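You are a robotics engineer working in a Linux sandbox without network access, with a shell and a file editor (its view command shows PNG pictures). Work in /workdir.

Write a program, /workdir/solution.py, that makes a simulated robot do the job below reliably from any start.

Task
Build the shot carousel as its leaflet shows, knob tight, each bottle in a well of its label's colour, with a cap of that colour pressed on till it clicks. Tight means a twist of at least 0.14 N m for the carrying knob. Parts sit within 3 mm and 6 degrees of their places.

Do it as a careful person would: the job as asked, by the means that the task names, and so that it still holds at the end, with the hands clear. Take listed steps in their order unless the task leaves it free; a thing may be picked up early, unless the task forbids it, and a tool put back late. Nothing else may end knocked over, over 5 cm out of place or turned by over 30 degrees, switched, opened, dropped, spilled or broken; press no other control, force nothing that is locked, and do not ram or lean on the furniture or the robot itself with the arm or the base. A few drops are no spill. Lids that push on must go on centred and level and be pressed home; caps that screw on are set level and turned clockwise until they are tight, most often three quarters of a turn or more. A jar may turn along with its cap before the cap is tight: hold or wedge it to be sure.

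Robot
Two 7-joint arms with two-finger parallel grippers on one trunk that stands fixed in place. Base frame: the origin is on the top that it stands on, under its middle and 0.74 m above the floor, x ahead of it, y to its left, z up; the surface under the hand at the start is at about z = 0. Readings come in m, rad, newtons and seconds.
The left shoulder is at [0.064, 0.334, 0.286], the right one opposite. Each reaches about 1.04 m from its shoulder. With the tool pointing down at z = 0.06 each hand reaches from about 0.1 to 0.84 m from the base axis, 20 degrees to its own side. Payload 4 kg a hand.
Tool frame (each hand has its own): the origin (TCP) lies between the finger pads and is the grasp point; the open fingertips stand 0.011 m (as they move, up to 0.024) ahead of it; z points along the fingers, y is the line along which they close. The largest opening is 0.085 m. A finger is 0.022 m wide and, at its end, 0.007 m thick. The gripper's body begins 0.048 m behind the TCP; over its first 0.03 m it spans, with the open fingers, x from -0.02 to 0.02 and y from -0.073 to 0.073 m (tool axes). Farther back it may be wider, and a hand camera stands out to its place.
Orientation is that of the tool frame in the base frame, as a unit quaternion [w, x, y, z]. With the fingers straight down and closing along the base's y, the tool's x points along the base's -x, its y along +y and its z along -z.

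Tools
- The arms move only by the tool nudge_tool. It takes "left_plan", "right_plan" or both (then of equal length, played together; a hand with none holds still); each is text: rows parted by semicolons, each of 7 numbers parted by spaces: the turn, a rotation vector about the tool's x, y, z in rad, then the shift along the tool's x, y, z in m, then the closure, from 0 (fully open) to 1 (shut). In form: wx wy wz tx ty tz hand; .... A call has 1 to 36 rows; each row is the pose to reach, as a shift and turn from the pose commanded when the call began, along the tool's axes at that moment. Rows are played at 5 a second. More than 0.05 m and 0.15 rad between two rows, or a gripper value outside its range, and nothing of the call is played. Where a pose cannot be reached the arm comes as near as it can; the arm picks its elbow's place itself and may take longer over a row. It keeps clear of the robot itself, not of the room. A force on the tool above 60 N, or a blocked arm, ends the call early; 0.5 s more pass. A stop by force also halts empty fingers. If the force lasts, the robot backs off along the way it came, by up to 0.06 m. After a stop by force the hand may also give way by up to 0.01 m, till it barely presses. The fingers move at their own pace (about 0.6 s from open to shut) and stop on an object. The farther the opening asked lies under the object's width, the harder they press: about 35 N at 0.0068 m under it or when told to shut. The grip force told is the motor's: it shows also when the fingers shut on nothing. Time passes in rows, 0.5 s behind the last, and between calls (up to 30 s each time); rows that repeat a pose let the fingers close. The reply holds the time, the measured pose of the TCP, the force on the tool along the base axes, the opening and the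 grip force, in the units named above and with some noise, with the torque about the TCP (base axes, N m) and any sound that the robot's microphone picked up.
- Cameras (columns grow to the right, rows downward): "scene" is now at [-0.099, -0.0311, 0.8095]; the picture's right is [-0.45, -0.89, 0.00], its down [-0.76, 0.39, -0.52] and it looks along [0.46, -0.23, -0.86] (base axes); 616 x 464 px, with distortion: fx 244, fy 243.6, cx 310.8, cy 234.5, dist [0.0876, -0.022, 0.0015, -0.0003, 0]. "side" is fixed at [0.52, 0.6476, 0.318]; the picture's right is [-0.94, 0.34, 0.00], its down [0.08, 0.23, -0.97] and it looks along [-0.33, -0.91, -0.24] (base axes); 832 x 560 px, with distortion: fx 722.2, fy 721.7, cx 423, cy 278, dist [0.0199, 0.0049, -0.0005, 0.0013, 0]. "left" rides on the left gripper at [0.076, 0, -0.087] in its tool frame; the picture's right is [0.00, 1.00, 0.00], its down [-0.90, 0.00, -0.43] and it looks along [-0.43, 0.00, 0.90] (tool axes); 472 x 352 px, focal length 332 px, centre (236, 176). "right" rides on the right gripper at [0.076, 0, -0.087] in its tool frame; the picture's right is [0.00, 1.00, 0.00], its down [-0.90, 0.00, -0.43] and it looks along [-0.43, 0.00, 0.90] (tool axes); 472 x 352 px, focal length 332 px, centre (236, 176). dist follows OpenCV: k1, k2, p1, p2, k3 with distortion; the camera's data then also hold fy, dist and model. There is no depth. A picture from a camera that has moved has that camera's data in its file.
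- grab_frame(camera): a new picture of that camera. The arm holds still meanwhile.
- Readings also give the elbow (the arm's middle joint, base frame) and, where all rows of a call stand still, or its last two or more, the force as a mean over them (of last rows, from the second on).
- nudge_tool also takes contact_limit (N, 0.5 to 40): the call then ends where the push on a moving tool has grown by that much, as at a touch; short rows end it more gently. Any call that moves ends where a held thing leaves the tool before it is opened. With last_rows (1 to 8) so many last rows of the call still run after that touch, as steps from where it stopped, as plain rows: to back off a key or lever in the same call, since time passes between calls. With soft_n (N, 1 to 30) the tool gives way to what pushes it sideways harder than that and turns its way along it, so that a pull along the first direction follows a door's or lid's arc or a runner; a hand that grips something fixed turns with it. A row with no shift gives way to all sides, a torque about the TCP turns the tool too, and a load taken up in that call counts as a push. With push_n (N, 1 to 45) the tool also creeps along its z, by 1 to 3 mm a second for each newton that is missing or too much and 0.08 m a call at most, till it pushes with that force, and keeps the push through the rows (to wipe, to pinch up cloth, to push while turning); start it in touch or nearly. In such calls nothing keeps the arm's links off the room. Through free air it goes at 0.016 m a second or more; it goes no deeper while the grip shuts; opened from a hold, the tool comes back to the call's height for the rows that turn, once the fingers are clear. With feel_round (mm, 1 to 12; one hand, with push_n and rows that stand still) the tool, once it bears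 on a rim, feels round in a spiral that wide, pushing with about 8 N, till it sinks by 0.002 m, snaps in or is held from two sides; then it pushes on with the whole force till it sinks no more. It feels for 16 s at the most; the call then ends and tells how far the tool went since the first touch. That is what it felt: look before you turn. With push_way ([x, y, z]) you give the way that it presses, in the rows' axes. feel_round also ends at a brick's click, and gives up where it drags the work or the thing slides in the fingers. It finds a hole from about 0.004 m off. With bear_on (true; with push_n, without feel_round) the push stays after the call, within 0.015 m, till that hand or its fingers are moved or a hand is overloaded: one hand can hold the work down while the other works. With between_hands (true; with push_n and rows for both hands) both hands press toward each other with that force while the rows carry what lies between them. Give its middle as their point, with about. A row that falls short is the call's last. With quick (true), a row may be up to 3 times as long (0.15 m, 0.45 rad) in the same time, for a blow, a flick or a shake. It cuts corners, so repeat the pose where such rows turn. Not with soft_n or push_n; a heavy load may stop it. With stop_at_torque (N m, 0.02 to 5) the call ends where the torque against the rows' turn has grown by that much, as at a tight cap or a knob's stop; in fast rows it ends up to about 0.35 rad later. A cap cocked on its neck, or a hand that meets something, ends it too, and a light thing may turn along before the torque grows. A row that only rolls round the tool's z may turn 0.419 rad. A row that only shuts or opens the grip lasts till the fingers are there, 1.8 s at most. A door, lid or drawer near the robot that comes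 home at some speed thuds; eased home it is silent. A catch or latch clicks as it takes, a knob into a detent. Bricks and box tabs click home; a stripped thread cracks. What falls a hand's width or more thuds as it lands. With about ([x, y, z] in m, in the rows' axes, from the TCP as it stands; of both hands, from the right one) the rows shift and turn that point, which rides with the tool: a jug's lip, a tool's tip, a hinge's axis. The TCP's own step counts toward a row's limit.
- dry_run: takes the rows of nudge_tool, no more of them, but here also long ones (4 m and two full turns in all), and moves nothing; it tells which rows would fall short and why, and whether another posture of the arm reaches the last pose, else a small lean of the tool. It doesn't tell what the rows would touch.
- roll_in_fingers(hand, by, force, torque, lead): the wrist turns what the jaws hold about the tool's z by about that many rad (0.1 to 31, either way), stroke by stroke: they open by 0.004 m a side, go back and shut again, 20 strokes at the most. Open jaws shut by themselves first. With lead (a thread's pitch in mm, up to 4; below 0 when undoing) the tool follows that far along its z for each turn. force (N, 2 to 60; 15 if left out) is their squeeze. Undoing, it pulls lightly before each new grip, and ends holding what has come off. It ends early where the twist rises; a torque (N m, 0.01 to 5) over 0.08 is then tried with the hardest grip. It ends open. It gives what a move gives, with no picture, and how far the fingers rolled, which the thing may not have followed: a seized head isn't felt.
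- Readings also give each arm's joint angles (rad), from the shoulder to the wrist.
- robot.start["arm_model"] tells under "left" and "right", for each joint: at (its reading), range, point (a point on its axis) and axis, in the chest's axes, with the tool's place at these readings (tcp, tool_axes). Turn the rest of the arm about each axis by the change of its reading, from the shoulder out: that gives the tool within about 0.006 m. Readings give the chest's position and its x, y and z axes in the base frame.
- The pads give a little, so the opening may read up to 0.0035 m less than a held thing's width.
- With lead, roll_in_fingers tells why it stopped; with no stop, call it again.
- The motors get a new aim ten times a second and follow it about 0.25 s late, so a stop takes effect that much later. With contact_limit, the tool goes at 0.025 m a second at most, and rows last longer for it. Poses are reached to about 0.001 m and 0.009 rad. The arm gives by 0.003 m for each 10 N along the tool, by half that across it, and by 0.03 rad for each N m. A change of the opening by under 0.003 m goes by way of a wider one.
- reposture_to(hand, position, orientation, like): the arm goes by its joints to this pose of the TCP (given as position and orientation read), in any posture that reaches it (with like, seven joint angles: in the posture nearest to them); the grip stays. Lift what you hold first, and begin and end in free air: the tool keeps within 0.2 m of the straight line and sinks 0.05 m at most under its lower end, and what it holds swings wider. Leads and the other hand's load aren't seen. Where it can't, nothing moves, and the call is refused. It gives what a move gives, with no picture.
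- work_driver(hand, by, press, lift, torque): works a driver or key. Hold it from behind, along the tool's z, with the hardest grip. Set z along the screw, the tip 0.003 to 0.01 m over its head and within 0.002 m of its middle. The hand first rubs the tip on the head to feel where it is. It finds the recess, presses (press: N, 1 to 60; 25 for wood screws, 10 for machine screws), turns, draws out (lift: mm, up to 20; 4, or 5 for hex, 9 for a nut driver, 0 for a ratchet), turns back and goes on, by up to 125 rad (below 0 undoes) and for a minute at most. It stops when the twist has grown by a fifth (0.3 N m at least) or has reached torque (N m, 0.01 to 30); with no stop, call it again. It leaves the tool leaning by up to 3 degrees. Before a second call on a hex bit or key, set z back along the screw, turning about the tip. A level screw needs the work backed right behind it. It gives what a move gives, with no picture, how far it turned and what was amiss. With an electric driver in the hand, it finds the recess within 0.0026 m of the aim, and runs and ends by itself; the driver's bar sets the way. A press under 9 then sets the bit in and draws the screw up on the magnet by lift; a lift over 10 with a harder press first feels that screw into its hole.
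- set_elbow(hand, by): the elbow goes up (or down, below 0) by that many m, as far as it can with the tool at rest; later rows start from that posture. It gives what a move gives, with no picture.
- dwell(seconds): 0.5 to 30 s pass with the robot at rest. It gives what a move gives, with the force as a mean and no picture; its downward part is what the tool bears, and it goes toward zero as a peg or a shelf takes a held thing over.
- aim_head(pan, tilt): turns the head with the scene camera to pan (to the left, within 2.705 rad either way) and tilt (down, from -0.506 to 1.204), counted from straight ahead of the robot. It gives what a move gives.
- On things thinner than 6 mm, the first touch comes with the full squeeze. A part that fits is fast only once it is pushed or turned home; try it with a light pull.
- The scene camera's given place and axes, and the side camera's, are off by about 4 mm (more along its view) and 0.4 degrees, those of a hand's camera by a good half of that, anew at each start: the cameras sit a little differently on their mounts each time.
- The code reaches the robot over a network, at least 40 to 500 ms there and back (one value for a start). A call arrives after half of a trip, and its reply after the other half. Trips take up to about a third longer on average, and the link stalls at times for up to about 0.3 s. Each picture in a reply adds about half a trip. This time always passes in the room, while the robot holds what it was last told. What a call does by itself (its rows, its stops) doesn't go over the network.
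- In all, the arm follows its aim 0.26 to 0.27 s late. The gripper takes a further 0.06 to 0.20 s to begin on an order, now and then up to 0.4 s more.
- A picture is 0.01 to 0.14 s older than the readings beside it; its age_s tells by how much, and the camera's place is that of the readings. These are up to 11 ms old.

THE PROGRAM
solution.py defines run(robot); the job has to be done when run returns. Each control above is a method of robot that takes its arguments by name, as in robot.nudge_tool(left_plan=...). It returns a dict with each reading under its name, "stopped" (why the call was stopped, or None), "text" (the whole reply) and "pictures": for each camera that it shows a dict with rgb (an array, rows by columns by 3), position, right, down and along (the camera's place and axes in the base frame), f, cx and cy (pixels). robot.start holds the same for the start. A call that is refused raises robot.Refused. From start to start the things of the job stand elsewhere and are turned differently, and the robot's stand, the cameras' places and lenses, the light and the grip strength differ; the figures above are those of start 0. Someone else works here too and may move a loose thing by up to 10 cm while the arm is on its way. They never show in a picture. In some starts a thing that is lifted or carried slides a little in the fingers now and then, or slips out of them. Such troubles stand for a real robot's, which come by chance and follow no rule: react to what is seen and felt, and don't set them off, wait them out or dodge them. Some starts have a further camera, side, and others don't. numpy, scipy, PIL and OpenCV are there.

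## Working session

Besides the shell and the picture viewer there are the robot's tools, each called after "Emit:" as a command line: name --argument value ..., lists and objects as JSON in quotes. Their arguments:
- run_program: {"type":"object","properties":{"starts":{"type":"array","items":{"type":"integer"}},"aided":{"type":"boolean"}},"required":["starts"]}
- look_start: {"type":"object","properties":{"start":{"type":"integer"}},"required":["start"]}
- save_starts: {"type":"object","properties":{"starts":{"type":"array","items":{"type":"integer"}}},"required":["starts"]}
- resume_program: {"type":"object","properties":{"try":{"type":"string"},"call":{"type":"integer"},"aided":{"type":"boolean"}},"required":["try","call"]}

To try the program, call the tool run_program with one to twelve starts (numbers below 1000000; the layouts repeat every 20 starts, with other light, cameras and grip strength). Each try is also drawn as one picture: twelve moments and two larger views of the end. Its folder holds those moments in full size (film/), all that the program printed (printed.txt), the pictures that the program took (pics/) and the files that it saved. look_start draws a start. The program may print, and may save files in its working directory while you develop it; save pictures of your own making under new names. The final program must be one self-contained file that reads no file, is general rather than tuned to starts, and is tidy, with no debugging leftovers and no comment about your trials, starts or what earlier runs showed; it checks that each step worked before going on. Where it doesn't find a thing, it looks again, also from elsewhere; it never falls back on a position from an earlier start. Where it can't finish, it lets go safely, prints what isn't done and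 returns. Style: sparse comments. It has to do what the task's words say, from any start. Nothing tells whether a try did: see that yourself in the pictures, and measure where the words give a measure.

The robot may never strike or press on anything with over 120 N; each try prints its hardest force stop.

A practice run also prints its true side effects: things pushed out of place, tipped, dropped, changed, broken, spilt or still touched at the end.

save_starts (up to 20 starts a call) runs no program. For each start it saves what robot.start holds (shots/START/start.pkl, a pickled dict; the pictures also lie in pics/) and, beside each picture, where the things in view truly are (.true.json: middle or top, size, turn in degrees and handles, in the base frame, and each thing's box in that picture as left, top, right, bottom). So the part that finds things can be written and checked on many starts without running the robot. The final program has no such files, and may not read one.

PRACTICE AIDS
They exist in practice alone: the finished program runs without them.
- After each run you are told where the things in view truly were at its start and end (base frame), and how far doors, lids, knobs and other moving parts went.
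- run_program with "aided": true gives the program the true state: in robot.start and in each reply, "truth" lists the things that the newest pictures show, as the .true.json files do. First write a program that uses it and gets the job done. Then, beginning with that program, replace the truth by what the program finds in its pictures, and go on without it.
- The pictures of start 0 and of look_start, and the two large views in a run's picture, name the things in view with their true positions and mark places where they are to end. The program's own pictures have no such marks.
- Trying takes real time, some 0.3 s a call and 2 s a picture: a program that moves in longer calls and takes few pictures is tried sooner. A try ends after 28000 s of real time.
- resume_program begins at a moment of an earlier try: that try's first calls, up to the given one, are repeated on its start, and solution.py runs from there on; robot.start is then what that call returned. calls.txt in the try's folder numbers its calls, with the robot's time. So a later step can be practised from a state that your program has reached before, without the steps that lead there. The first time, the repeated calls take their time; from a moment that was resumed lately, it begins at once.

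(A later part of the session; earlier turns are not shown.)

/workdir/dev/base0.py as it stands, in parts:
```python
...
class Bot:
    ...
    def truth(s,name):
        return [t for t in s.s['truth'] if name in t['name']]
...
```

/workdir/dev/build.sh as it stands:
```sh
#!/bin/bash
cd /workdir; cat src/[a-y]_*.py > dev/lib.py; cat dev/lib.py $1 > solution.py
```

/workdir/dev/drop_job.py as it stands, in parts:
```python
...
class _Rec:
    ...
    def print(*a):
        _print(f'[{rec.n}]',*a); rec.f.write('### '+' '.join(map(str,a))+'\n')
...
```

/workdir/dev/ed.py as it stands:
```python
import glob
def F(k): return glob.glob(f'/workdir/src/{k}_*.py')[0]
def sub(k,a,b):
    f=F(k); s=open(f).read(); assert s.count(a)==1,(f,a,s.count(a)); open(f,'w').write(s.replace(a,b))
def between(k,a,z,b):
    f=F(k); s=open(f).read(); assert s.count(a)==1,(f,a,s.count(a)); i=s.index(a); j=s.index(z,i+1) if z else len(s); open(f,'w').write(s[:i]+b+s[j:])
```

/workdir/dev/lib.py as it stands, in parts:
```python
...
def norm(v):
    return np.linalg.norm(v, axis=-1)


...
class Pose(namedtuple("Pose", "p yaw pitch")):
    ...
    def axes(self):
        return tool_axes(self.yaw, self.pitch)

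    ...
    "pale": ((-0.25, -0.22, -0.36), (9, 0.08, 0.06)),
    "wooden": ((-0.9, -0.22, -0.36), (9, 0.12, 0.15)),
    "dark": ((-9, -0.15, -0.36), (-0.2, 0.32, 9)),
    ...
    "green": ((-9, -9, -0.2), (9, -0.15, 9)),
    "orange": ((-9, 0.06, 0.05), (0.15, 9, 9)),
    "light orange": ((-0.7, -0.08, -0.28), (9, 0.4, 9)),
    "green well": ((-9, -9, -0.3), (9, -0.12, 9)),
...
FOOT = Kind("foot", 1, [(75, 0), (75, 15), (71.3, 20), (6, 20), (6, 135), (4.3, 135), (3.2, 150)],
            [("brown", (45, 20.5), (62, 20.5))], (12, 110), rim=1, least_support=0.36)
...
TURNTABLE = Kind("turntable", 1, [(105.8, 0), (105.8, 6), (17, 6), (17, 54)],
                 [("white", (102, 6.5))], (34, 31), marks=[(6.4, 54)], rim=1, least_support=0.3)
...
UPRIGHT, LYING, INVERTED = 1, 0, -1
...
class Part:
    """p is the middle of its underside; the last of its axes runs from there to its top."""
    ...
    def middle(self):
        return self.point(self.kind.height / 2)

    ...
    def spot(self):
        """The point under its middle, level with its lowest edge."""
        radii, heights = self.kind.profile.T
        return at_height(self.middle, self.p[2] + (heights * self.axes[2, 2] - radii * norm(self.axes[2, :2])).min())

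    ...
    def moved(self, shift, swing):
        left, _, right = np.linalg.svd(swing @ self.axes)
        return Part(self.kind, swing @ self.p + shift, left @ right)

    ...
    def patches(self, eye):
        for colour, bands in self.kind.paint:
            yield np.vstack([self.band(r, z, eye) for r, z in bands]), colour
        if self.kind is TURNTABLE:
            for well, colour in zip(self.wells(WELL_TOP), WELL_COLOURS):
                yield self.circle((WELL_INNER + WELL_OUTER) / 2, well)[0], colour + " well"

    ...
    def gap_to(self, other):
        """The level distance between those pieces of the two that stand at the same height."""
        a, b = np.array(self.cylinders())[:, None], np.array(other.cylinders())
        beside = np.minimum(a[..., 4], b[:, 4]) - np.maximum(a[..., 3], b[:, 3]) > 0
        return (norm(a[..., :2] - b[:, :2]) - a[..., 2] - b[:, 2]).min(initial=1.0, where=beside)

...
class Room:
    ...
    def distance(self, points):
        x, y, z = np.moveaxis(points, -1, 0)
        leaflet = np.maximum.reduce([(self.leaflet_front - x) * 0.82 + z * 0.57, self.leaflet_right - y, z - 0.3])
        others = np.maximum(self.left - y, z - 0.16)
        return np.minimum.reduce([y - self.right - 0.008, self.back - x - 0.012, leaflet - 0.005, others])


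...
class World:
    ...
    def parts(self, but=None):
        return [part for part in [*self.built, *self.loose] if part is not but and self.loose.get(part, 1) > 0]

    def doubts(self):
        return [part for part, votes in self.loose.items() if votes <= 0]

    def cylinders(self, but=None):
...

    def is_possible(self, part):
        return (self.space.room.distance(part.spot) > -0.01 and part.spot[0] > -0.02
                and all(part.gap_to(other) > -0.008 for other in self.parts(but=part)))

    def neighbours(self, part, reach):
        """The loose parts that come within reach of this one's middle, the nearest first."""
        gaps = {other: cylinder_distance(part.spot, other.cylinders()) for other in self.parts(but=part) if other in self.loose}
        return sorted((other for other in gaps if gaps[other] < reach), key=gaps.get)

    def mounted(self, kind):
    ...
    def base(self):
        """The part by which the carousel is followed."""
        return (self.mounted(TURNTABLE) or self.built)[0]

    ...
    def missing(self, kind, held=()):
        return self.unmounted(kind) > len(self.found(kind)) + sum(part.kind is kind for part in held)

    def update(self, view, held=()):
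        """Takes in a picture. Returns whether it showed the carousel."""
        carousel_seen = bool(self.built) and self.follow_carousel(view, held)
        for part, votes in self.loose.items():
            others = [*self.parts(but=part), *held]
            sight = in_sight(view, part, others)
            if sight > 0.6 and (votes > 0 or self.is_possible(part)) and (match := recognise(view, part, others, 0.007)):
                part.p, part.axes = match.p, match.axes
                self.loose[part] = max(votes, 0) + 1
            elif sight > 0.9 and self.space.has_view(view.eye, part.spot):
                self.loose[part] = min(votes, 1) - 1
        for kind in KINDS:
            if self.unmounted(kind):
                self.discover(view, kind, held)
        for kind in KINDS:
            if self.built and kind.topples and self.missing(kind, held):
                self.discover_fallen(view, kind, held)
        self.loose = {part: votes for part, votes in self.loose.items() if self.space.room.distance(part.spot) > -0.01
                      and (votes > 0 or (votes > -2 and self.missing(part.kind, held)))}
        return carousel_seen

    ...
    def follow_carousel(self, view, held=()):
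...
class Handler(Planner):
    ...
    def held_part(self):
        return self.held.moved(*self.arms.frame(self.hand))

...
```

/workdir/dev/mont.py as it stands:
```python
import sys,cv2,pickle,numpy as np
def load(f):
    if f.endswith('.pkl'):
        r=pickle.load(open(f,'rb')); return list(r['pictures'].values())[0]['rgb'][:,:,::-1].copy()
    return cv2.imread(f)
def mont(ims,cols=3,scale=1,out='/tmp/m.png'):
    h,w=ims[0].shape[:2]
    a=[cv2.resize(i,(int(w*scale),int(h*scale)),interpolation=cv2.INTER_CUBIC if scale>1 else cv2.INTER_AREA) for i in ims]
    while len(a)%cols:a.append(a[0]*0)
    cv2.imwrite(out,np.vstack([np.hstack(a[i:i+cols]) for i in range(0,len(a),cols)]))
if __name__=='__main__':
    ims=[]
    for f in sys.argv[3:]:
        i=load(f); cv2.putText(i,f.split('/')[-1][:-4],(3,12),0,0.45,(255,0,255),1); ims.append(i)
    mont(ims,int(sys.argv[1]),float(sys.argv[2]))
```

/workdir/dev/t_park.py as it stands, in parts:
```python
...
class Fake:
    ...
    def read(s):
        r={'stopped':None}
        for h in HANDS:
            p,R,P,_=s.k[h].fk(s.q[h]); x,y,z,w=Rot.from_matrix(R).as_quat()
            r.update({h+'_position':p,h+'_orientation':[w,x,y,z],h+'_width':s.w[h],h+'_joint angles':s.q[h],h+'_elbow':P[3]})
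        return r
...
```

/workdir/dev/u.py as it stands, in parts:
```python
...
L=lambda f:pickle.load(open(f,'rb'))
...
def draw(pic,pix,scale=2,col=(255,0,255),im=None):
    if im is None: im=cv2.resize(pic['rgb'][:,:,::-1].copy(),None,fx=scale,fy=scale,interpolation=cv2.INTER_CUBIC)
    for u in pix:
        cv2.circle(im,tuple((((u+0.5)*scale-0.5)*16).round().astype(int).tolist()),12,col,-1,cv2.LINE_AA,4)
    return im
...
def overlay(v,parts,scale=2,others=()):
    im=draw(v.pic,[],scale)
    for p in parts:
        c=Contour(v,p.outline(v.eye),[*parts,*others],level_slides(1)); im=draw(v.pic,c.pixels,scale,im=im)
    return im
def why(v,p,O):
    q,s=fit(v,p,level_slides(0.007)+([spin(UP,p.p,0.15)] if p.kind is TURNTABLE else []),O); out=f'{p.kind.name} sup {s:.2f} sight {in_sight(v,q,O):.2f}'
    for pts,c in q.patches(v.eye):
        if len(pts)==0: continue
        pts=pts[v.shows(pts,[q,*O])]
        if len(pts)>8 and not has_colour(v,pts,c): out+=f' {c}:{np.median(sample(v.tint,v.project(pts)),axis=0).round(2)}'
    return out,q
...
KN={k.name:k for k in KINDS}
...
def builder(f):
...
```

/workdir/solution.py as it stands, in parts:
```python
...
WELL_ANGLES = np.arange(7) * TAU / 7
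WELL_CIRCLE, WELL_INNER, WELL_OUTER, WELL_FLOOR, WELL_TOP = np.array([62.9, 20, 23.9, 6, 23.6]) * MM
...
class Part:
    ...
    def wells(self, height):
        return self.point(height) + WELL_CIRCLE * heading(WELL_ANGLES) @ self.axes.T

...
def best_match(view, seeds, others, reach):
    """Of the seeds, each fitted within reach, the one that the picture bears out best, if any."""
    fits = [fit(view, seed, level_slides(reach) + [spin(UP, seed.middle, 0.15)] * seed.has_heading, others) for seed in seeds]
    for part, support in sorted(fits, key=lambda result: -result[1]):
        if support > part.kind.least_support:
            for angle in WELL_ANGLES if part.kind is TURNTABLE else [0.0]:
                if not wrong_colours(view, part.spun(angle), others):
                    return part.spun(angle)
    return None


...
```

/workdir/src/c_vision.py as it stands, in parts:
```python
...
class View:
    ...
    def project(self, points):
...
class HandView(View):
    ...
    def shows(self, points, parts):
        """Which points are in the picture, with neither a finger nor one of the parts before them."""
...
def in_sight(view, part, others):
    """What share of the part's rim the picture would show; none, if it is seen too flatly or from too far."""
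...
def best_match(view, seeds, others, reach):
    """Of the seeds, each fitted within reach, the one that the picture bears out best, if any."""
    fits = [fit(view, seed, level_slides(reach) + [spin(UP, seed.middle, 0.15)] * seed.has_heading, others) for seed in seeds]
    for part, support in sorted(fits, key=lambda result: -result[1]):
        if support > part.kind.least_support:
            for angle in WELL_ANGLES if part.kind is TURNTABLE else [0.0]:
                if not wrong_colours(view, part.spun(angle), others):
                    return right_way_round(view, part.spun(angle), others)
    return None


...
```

```bash
cd /workdir && PYTHONPATH=dev python3 - <<'E'
from ed import *
sub('b','"wooden": ((-0.9, -0.22, -0.36), (9, 0.12, 0.15))','"wooden": ((-1.1, -0.22, -0.36), (9, 0.28, 0.25))')
sub('b','"light orange": ((-0.7, -0.08, -0.28)','"light orange": ((-0.7, -0.12, -0.28)')
between('g','    def is_possible','    def neighbours','''    def is_possible(self, part):
        """Whether the part is on the table, and not inside a far larger or a better attested one."""
        def rank(thing):
            return thing.kind in (FOOT, TURNTABLE), thing in self.built, self.loose.get(thing, 0)

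        return (self.space.room.distance(part.spot) > -0.01 and part.spot[0] > -0.02
                and all(part.gap_to(other) > -0.008 for other in self.parts() if rank(other) > rank(part)))

''')
sub('g','''if self.space.room.distance(part.spot) > -0.01
                      and (votes > 0 or (votes > -2 and self.missing(part.kind, held)))}''','''
                      if (self.is_possible(part) if votes > 0 else votes > -2 and self.missing(part.kind, held))}''')
sub('g','self.loose.items() \n','self.loose.items()\n')
E
cat > dev/t_fallen.py <<'E'
from u import *
from multiprocessing import Pool
def one(d):
    cv2.setNumThreads(1); t=time.time()
    n0=int(open(d+'/printed.txt').read().split('] toppled')[0].split('[')[-1])
    fs=[f for f in sorted(glob.glob(d+'/g*.pkl')) if int(f[-8:-4])>n0]; b=builder(fs[0]); w=b.world; out=d
    T=[Part(KN[k],p,a) for k,p,a in L(d+'/truth.pk')]; F=[p for p in T if p.stance!=UPRIGHT]
    w.loose={p:n for p,n in w.loose.items() if p.stance==UPRIGHT}
    same=lambda p,q:p.kind is q.kind and norm(p.middle-q.middle)<.007 and abs(p.stance)==abs(q.stance)
    H={q:'' for q in F}; false=''
    for i,f in enumerate(fs):
        v=builder(f).view; w.update(v)
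        for q in F:
            m=[(n,p) for p,n in w.loose.items() if same(p,q)]; s=in_sight(v,q,[p for p in T if p is not q])>.8
            if m: n,p=max(m,key=lambda x:x[0]); c=('+' if p.axes[:,2]@q.axes[:,2]>.9 else 'R') if n>0 else str(-n)
            else: c='x'
            H[q]+=c if s else '.'
        for p,n in w.loose.items():
            if not any(same(p,q) for q in T) and getattr(p,'told',-9)<min(n,2): p.told=n; false+=f' [{i} {p.kind.name} s{p.stance} {p.middle[:2].round(2)} v{n}]'
    for q in F: out+=f'\n  {q.kind.name:16}{q.stance:2} {H[q]}'
    return out+f'\n  {(time.time()-t)/len(fs):.1f}s false:'+false
if __name__=='__main__':
    for o in Pool(2).imap(one,sorted(glob.glob('runs/017_*'))): print(o)
E
time dev/py dev/t_fallen.py
```

```text
runs/017_start920
  green cap       -1 ++.......++....++++....
  orange cap       0 ......00...++++........
  green cap        0 ......0R...++0+........
  sleeve           0 0++.++...++....+++.....
  knob             0 01.......x0....1x01....
  ginger bottle    0 ......0......+.....++.+
  turmeric bottle  0 .....0+............+.++
  3.9s false: [4 orange cap s1 [ 0.44 -0.28] v1] [5 orange cap s1 [ 0.44 -0.28] v2]
runs/017_start927
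  green cap       -1 ......+..++........++....
  orange cap      -1 x+..+......++........+...
  green cap        0 ...0R+.++....++++++..+.+.
  orange cap       0 ...x0..1x....x0+0+...+...
  sleeve           0 ....0.RRR....RRRRRR..R.RR
  knob             0 ......0..1x........xx..x.
  ginger bottle    0 ....xxx......x...x...xxx.
  turmeric bottle  0 .....0++...........++..++
  3.8s false: [0 knob s1 [0.45 0.07] v1] [7 orange cap s0 [ 0.17 -0.26] v0]
runs/017_start935
  green cap        0 ......0RRRR....R++.+.++..
  orange cap       0 ........x..xxxx......x...
  green cap        0 ......x0+..++++......++..
  orange cap       0 ......0..R.....R+..++....
  sleeve           0 ...0++++++.......++....++
  knob             0 ......x..0.....++..++....
  ginger bottle    0 .......+.++..++..+...++..
  turmeric bottle  0 ....0+.+..+......++....++
  3.2s false: [6 knob s1 [ 0.59 -0.77] v1] [6 green cap s1 [ 0.19 -0.79] v1] [7 orange cap s0 [ 0.11 -0.74] v0] [8 orange cap s0 [ 0.11 -0.74] v1] [11 orange cap s0 [ 0.11 -0.74] v2]
runs/017_start938
  green cap        0 .0+.+....++..............
  orange cap       0 .....x0....1+..++++....+.
  green cap        0 ....x.0R...R+0++++...+...
  orange cap       0 .....01+...+++.++......++
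  sleeve           0 .....0+....+++..+++....+.
  knob             0 0+.................++....
  ginger bottle    0 ......0++....+.+.....++..
  turmeric bottle  0 ....x0++...+++.+.++....++
  2.6s false:
real	2m49.757s
user	5m0.923s
sys	0m23.349s
```

```bash
cd /workdir && cat > /tmp/c.py <<'E'
from u import *
d='runs/017_start927'
n0=int(open(d+'/printed.txt').read().split('] toppled')[0].split('[')[-1])
fs=[f for f in sorted(glob.glob(d+'/g*.pkl')) if int(f[-8:-4])>n0]
T=[Part(KN[k],p,a) for k,p,a in L(d+'/truth.pk')]
ims=[overlay(builder(fs[i]).view,[p for p in T if p.stance!=1],1.6) for i in (4,5,6,9)]
mont(ims,2)
E
dev/py /tmp/c.py
```

```text
(no output)
```

View /tmp/m.png

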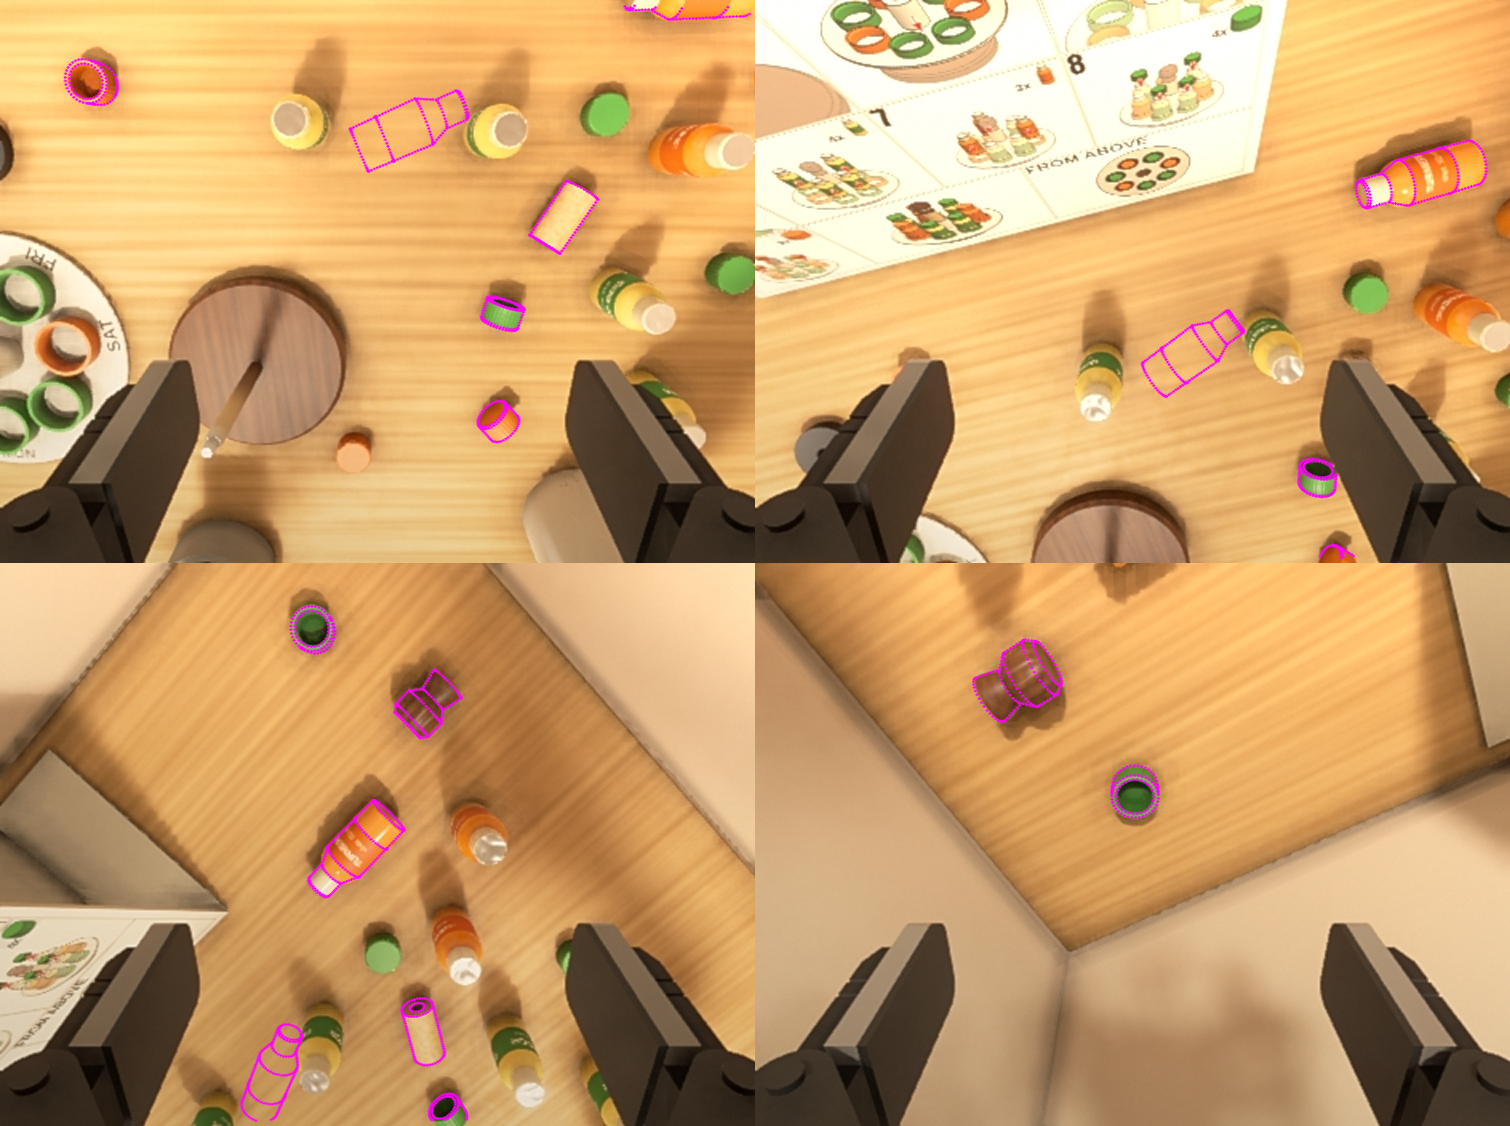

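```bash
cd /workdir && PYTHONPATH=dev python3 - <<'E'
from ed import *
sub('b','"orange": ((-9, 0.06, 0.05)','"orange": ((-9, 0.03, 0.03)')
sub('c','''        if support > part.kind.least_support:
            for angle''','''        if support > part.kind.least_support * (0.85 if part.stance == LYING else 1):
            for angle''')
E
cat > /tmp/d.py <<'E'
from u import *
from multiprocessing import Pool
# carousel tracking on the 015 pictures
def one(d):
    cv2.setNumThreads(1); out=d+' '; n=0
    for f in sorted(glob.glob(d+'/g*.pkl'))[20::2]:
        b=builder(f); w=b.world
        if not w.built or not hasattr(b,'view'): continue
        for p in w.built: p.axes=p.moved(0,np.eye(3)).axes
        held=[b.held_part()] if b.held else []
        s=in_sight(b.view,w.base(),held)
        if s>.3: out+=('+' if w.follow_carousel(b.view,held) else f'[{f[-8:-4]} n{len(w.built)} s{s:.2f} {why(b.view,w.base(),[*w.parts(w.base()),*held])[0]}]')
    return out
print(*Pool(2).map(one,sorted(glob.glob('runs/015_*'))),sep='\n')
E
time dev/py /tmp/d.py | cut -c1-900; dev/build.sh dev/rec_job.py
```

```text
runs/015_start20 ++++++++++++++++++++[0491 n7 s0.46 turntable sup 0.71 sight 0.41 green well:[-0.47 -0.08  0.07]]++++
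runs/015_start21 
runs/015_start22 
runs/015_start23 ++[0174 n2 s1.00 foot sup 0.14 sight 1.00 brown:[-0.08 -0.07 -0.28]]++++++++++++++++++++++++[0600 n17 s0.54 turntable sup 0.48 sight 0.42 green well:[-0.06  0.08  0.13]]+++[0645 n17 s0.53 turntable sup 0.50 sight 0.41 green well:[-0.05  0.08  0.12]]+++[0691 n17 s0.55 turntable sup 0.47 sight 0.40 green well:[-0.04  0.09  0.11]]+++[0738 n17 s0.54 turntable sup 0.48 sight 0.42 green well:[-0.06  0.05  0.12]]+
runs/015_start24 
runs/015_start25 
runs/015_start26 +[0141 n2 s1.00 foot sup 0.15 sight 1.00 brown:[-0.11 -0.06 -0.28]]++++++++++++++++[0434 n11 s1.00 turntable sup 0.41 sight 0.77 green well:[-0.15 -0.05  0.21]]+[0453 n11 s0.35 turntable sup 0.28 sight 0.36 green well:[-0.01 -0.07 -0.12]]+[0474 n11 s1.00 turntable sup 0.19 sight 0.98 green well:[-0.17 -0.07 -0.05] green well:[-0.34  0.22  0.09]][0500 n11 s0.92 turntable sup 0.22 sight 0.86 green well:[-0.12 -0.08  0.23] green well:[ 0.18 -0.11 -0.32]][0510 n11 s0.55 turntable sup 0.23 sight 0.53 white:[ 0.16 -0.06 -0.11] orange well:[ 0.31 -0.1  -0.34] green well:[ 0.18 -0.12 -0.23]][0518 n11 s1.00 turntable sup 0.23 sight 0.84 green well:[-0.36 -0.02 -0.  ] green well:[-0.49  0.13  0.49]]+[0554 n11 s1.00 turntable sup 0.17 sight 0.95 orange well:[ 0.32 -0.11 -0.36]][0584 n11 s0.35 turntable sup 0.24 sight 0.35 green well:[-0.02 -0.08 -0.11]]+++[0651 n11 s1.00 turntable 
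runs/015_start27 +[0125 n2 s1.00 foot sup 0.16 sight 1.00 brown:[-0.08 -0.06 -0.28]]+++++++++++++++++++++++++++++++++[0630 n15 s0.45 turntable sup 0.29 sight 0.35 green well:[-0.22 -0.04  0.05]]
runs/015_start28 +++[0246 n2 s1.00 foot sup 0.15 sight 1.00 brown:[-0.25 -0.02 -0.14]]++++++++++++++++++++
runs/015_start29 
real	0m17.853s
user	0m27.435s
sys	0m0.491s
```

```bash
cd /workdir && cat > /tmp/c.py <<'E'
from u import *
ims=[]
for f in ['runs/015_start23/g0600.pkl','runs/015_start20/g0491.pkl','runs/015_start27/g0630.pkl','runs/015_start23/g0738.pkl']:
    b=builder(f); w=b.world; v=b.view
    for p in w.built: p.axes=p.moved(0,np.eye(3)).axes
    held=[b.held_part()] if b.held else []; O=[*w.parts(w.base()),*held]
    t,q=why(v,w.base(),O); im=draw(v.pic,[],1.6); print(L(f)['state']['where'],t)
    for pts,c in q.patches(v.eye):
        if len(pts): im=draw(v.pic,v.project(pts[v.shows(pts,[q,*O])]),1.6,im=im,col=(255,0,255) if 'green' in c else (255,0,0))
    ims.append(im)
mont(ims,2)
E
dev/py /tmp/c.py
```

```text
600 <genexpr>/survey/view_of/picture turntable sup 0.48 sight 0.42 green well:[-0.06  0.08  0.13]
491 search/survey/view_of/picture turntable sup 0.71 sight 0.41 green well:[-0.47 -0.08  0.07]
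630 <genexpr>/survey/view_of/picture turntable sup 0.29 sight 0.35 green well:[-0.22 -0.04  0.05]
738 <genexpr>/survey/view_of/picture turntable sup 0.48 sight 0.42 green well:[-0.06  0.05  0.12]
```

View /tmp/m.png

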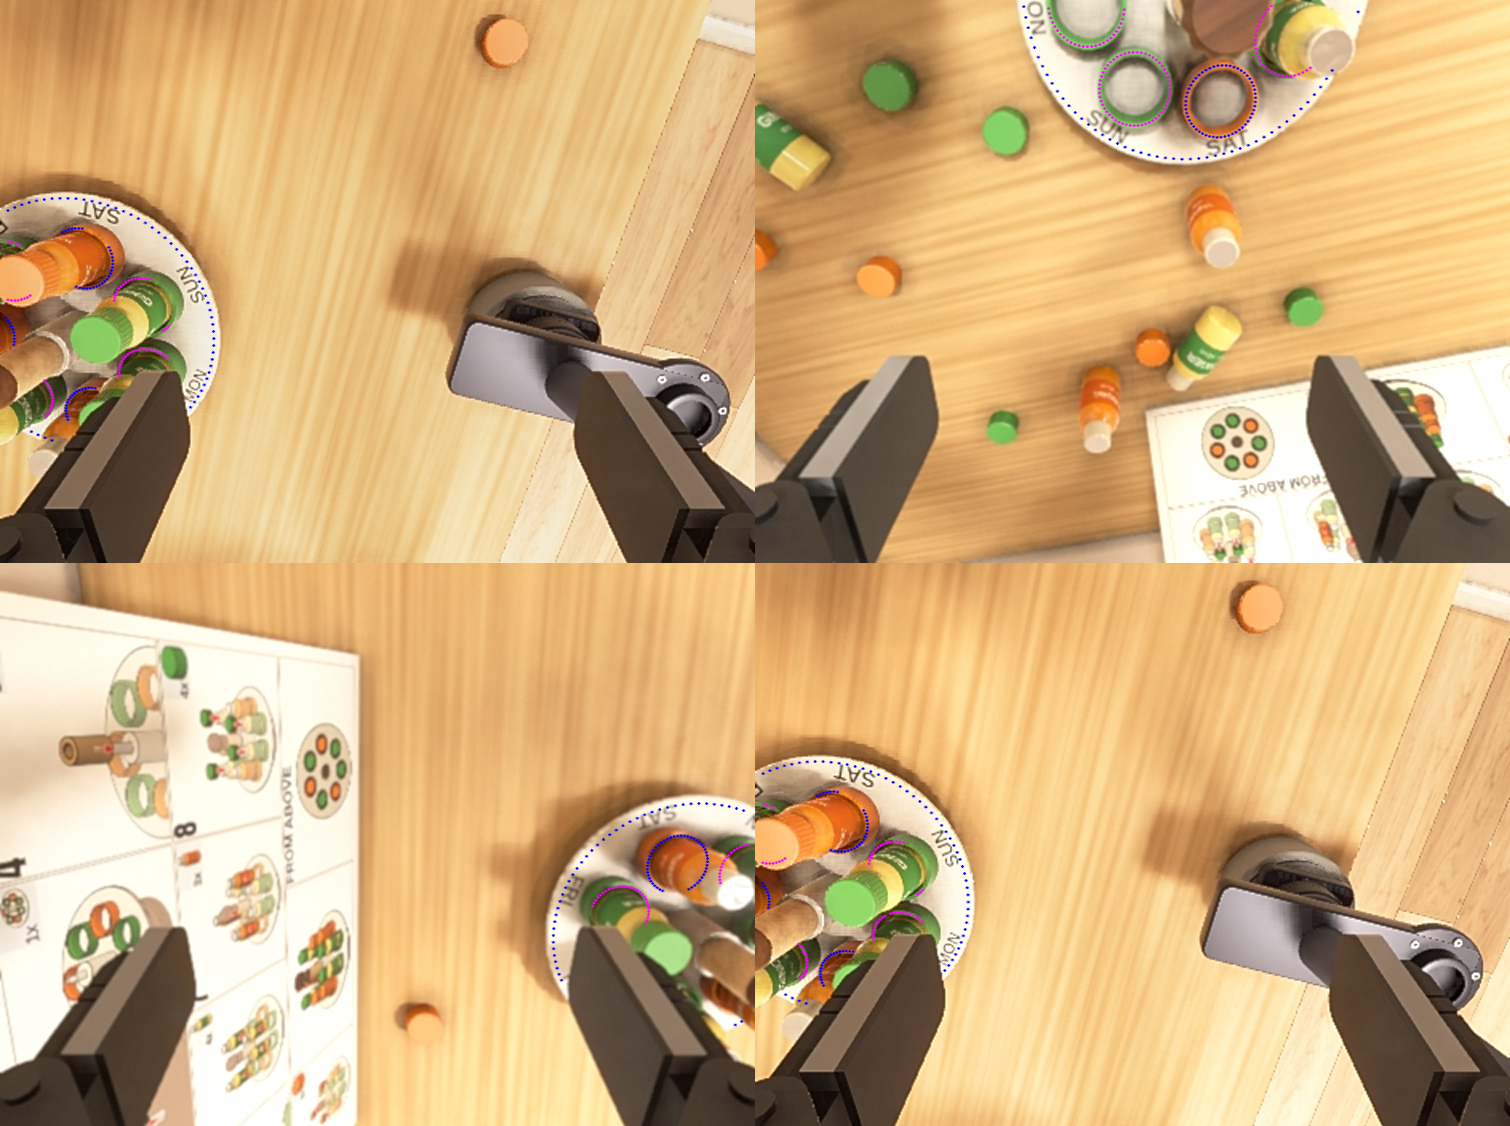

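```bash
cd /workdir && PYTHONPATH=dev python3 - <<'E'
from ed import *
sub('c','for angle in WELL_ANGLES if part.kind is TURNTABLE else [0.0]:','for angle in WELL_ANGLES if part.kind is TURNTABLE and view.shows(part.wells(WELL_TOP), []).sum() > 5 else [0.0]:')
E
dev/build.sh dev/rec_job.py; python3 -c "import ast;ast.parse(open('solution.py').read())"
```

```text
(no output)
```

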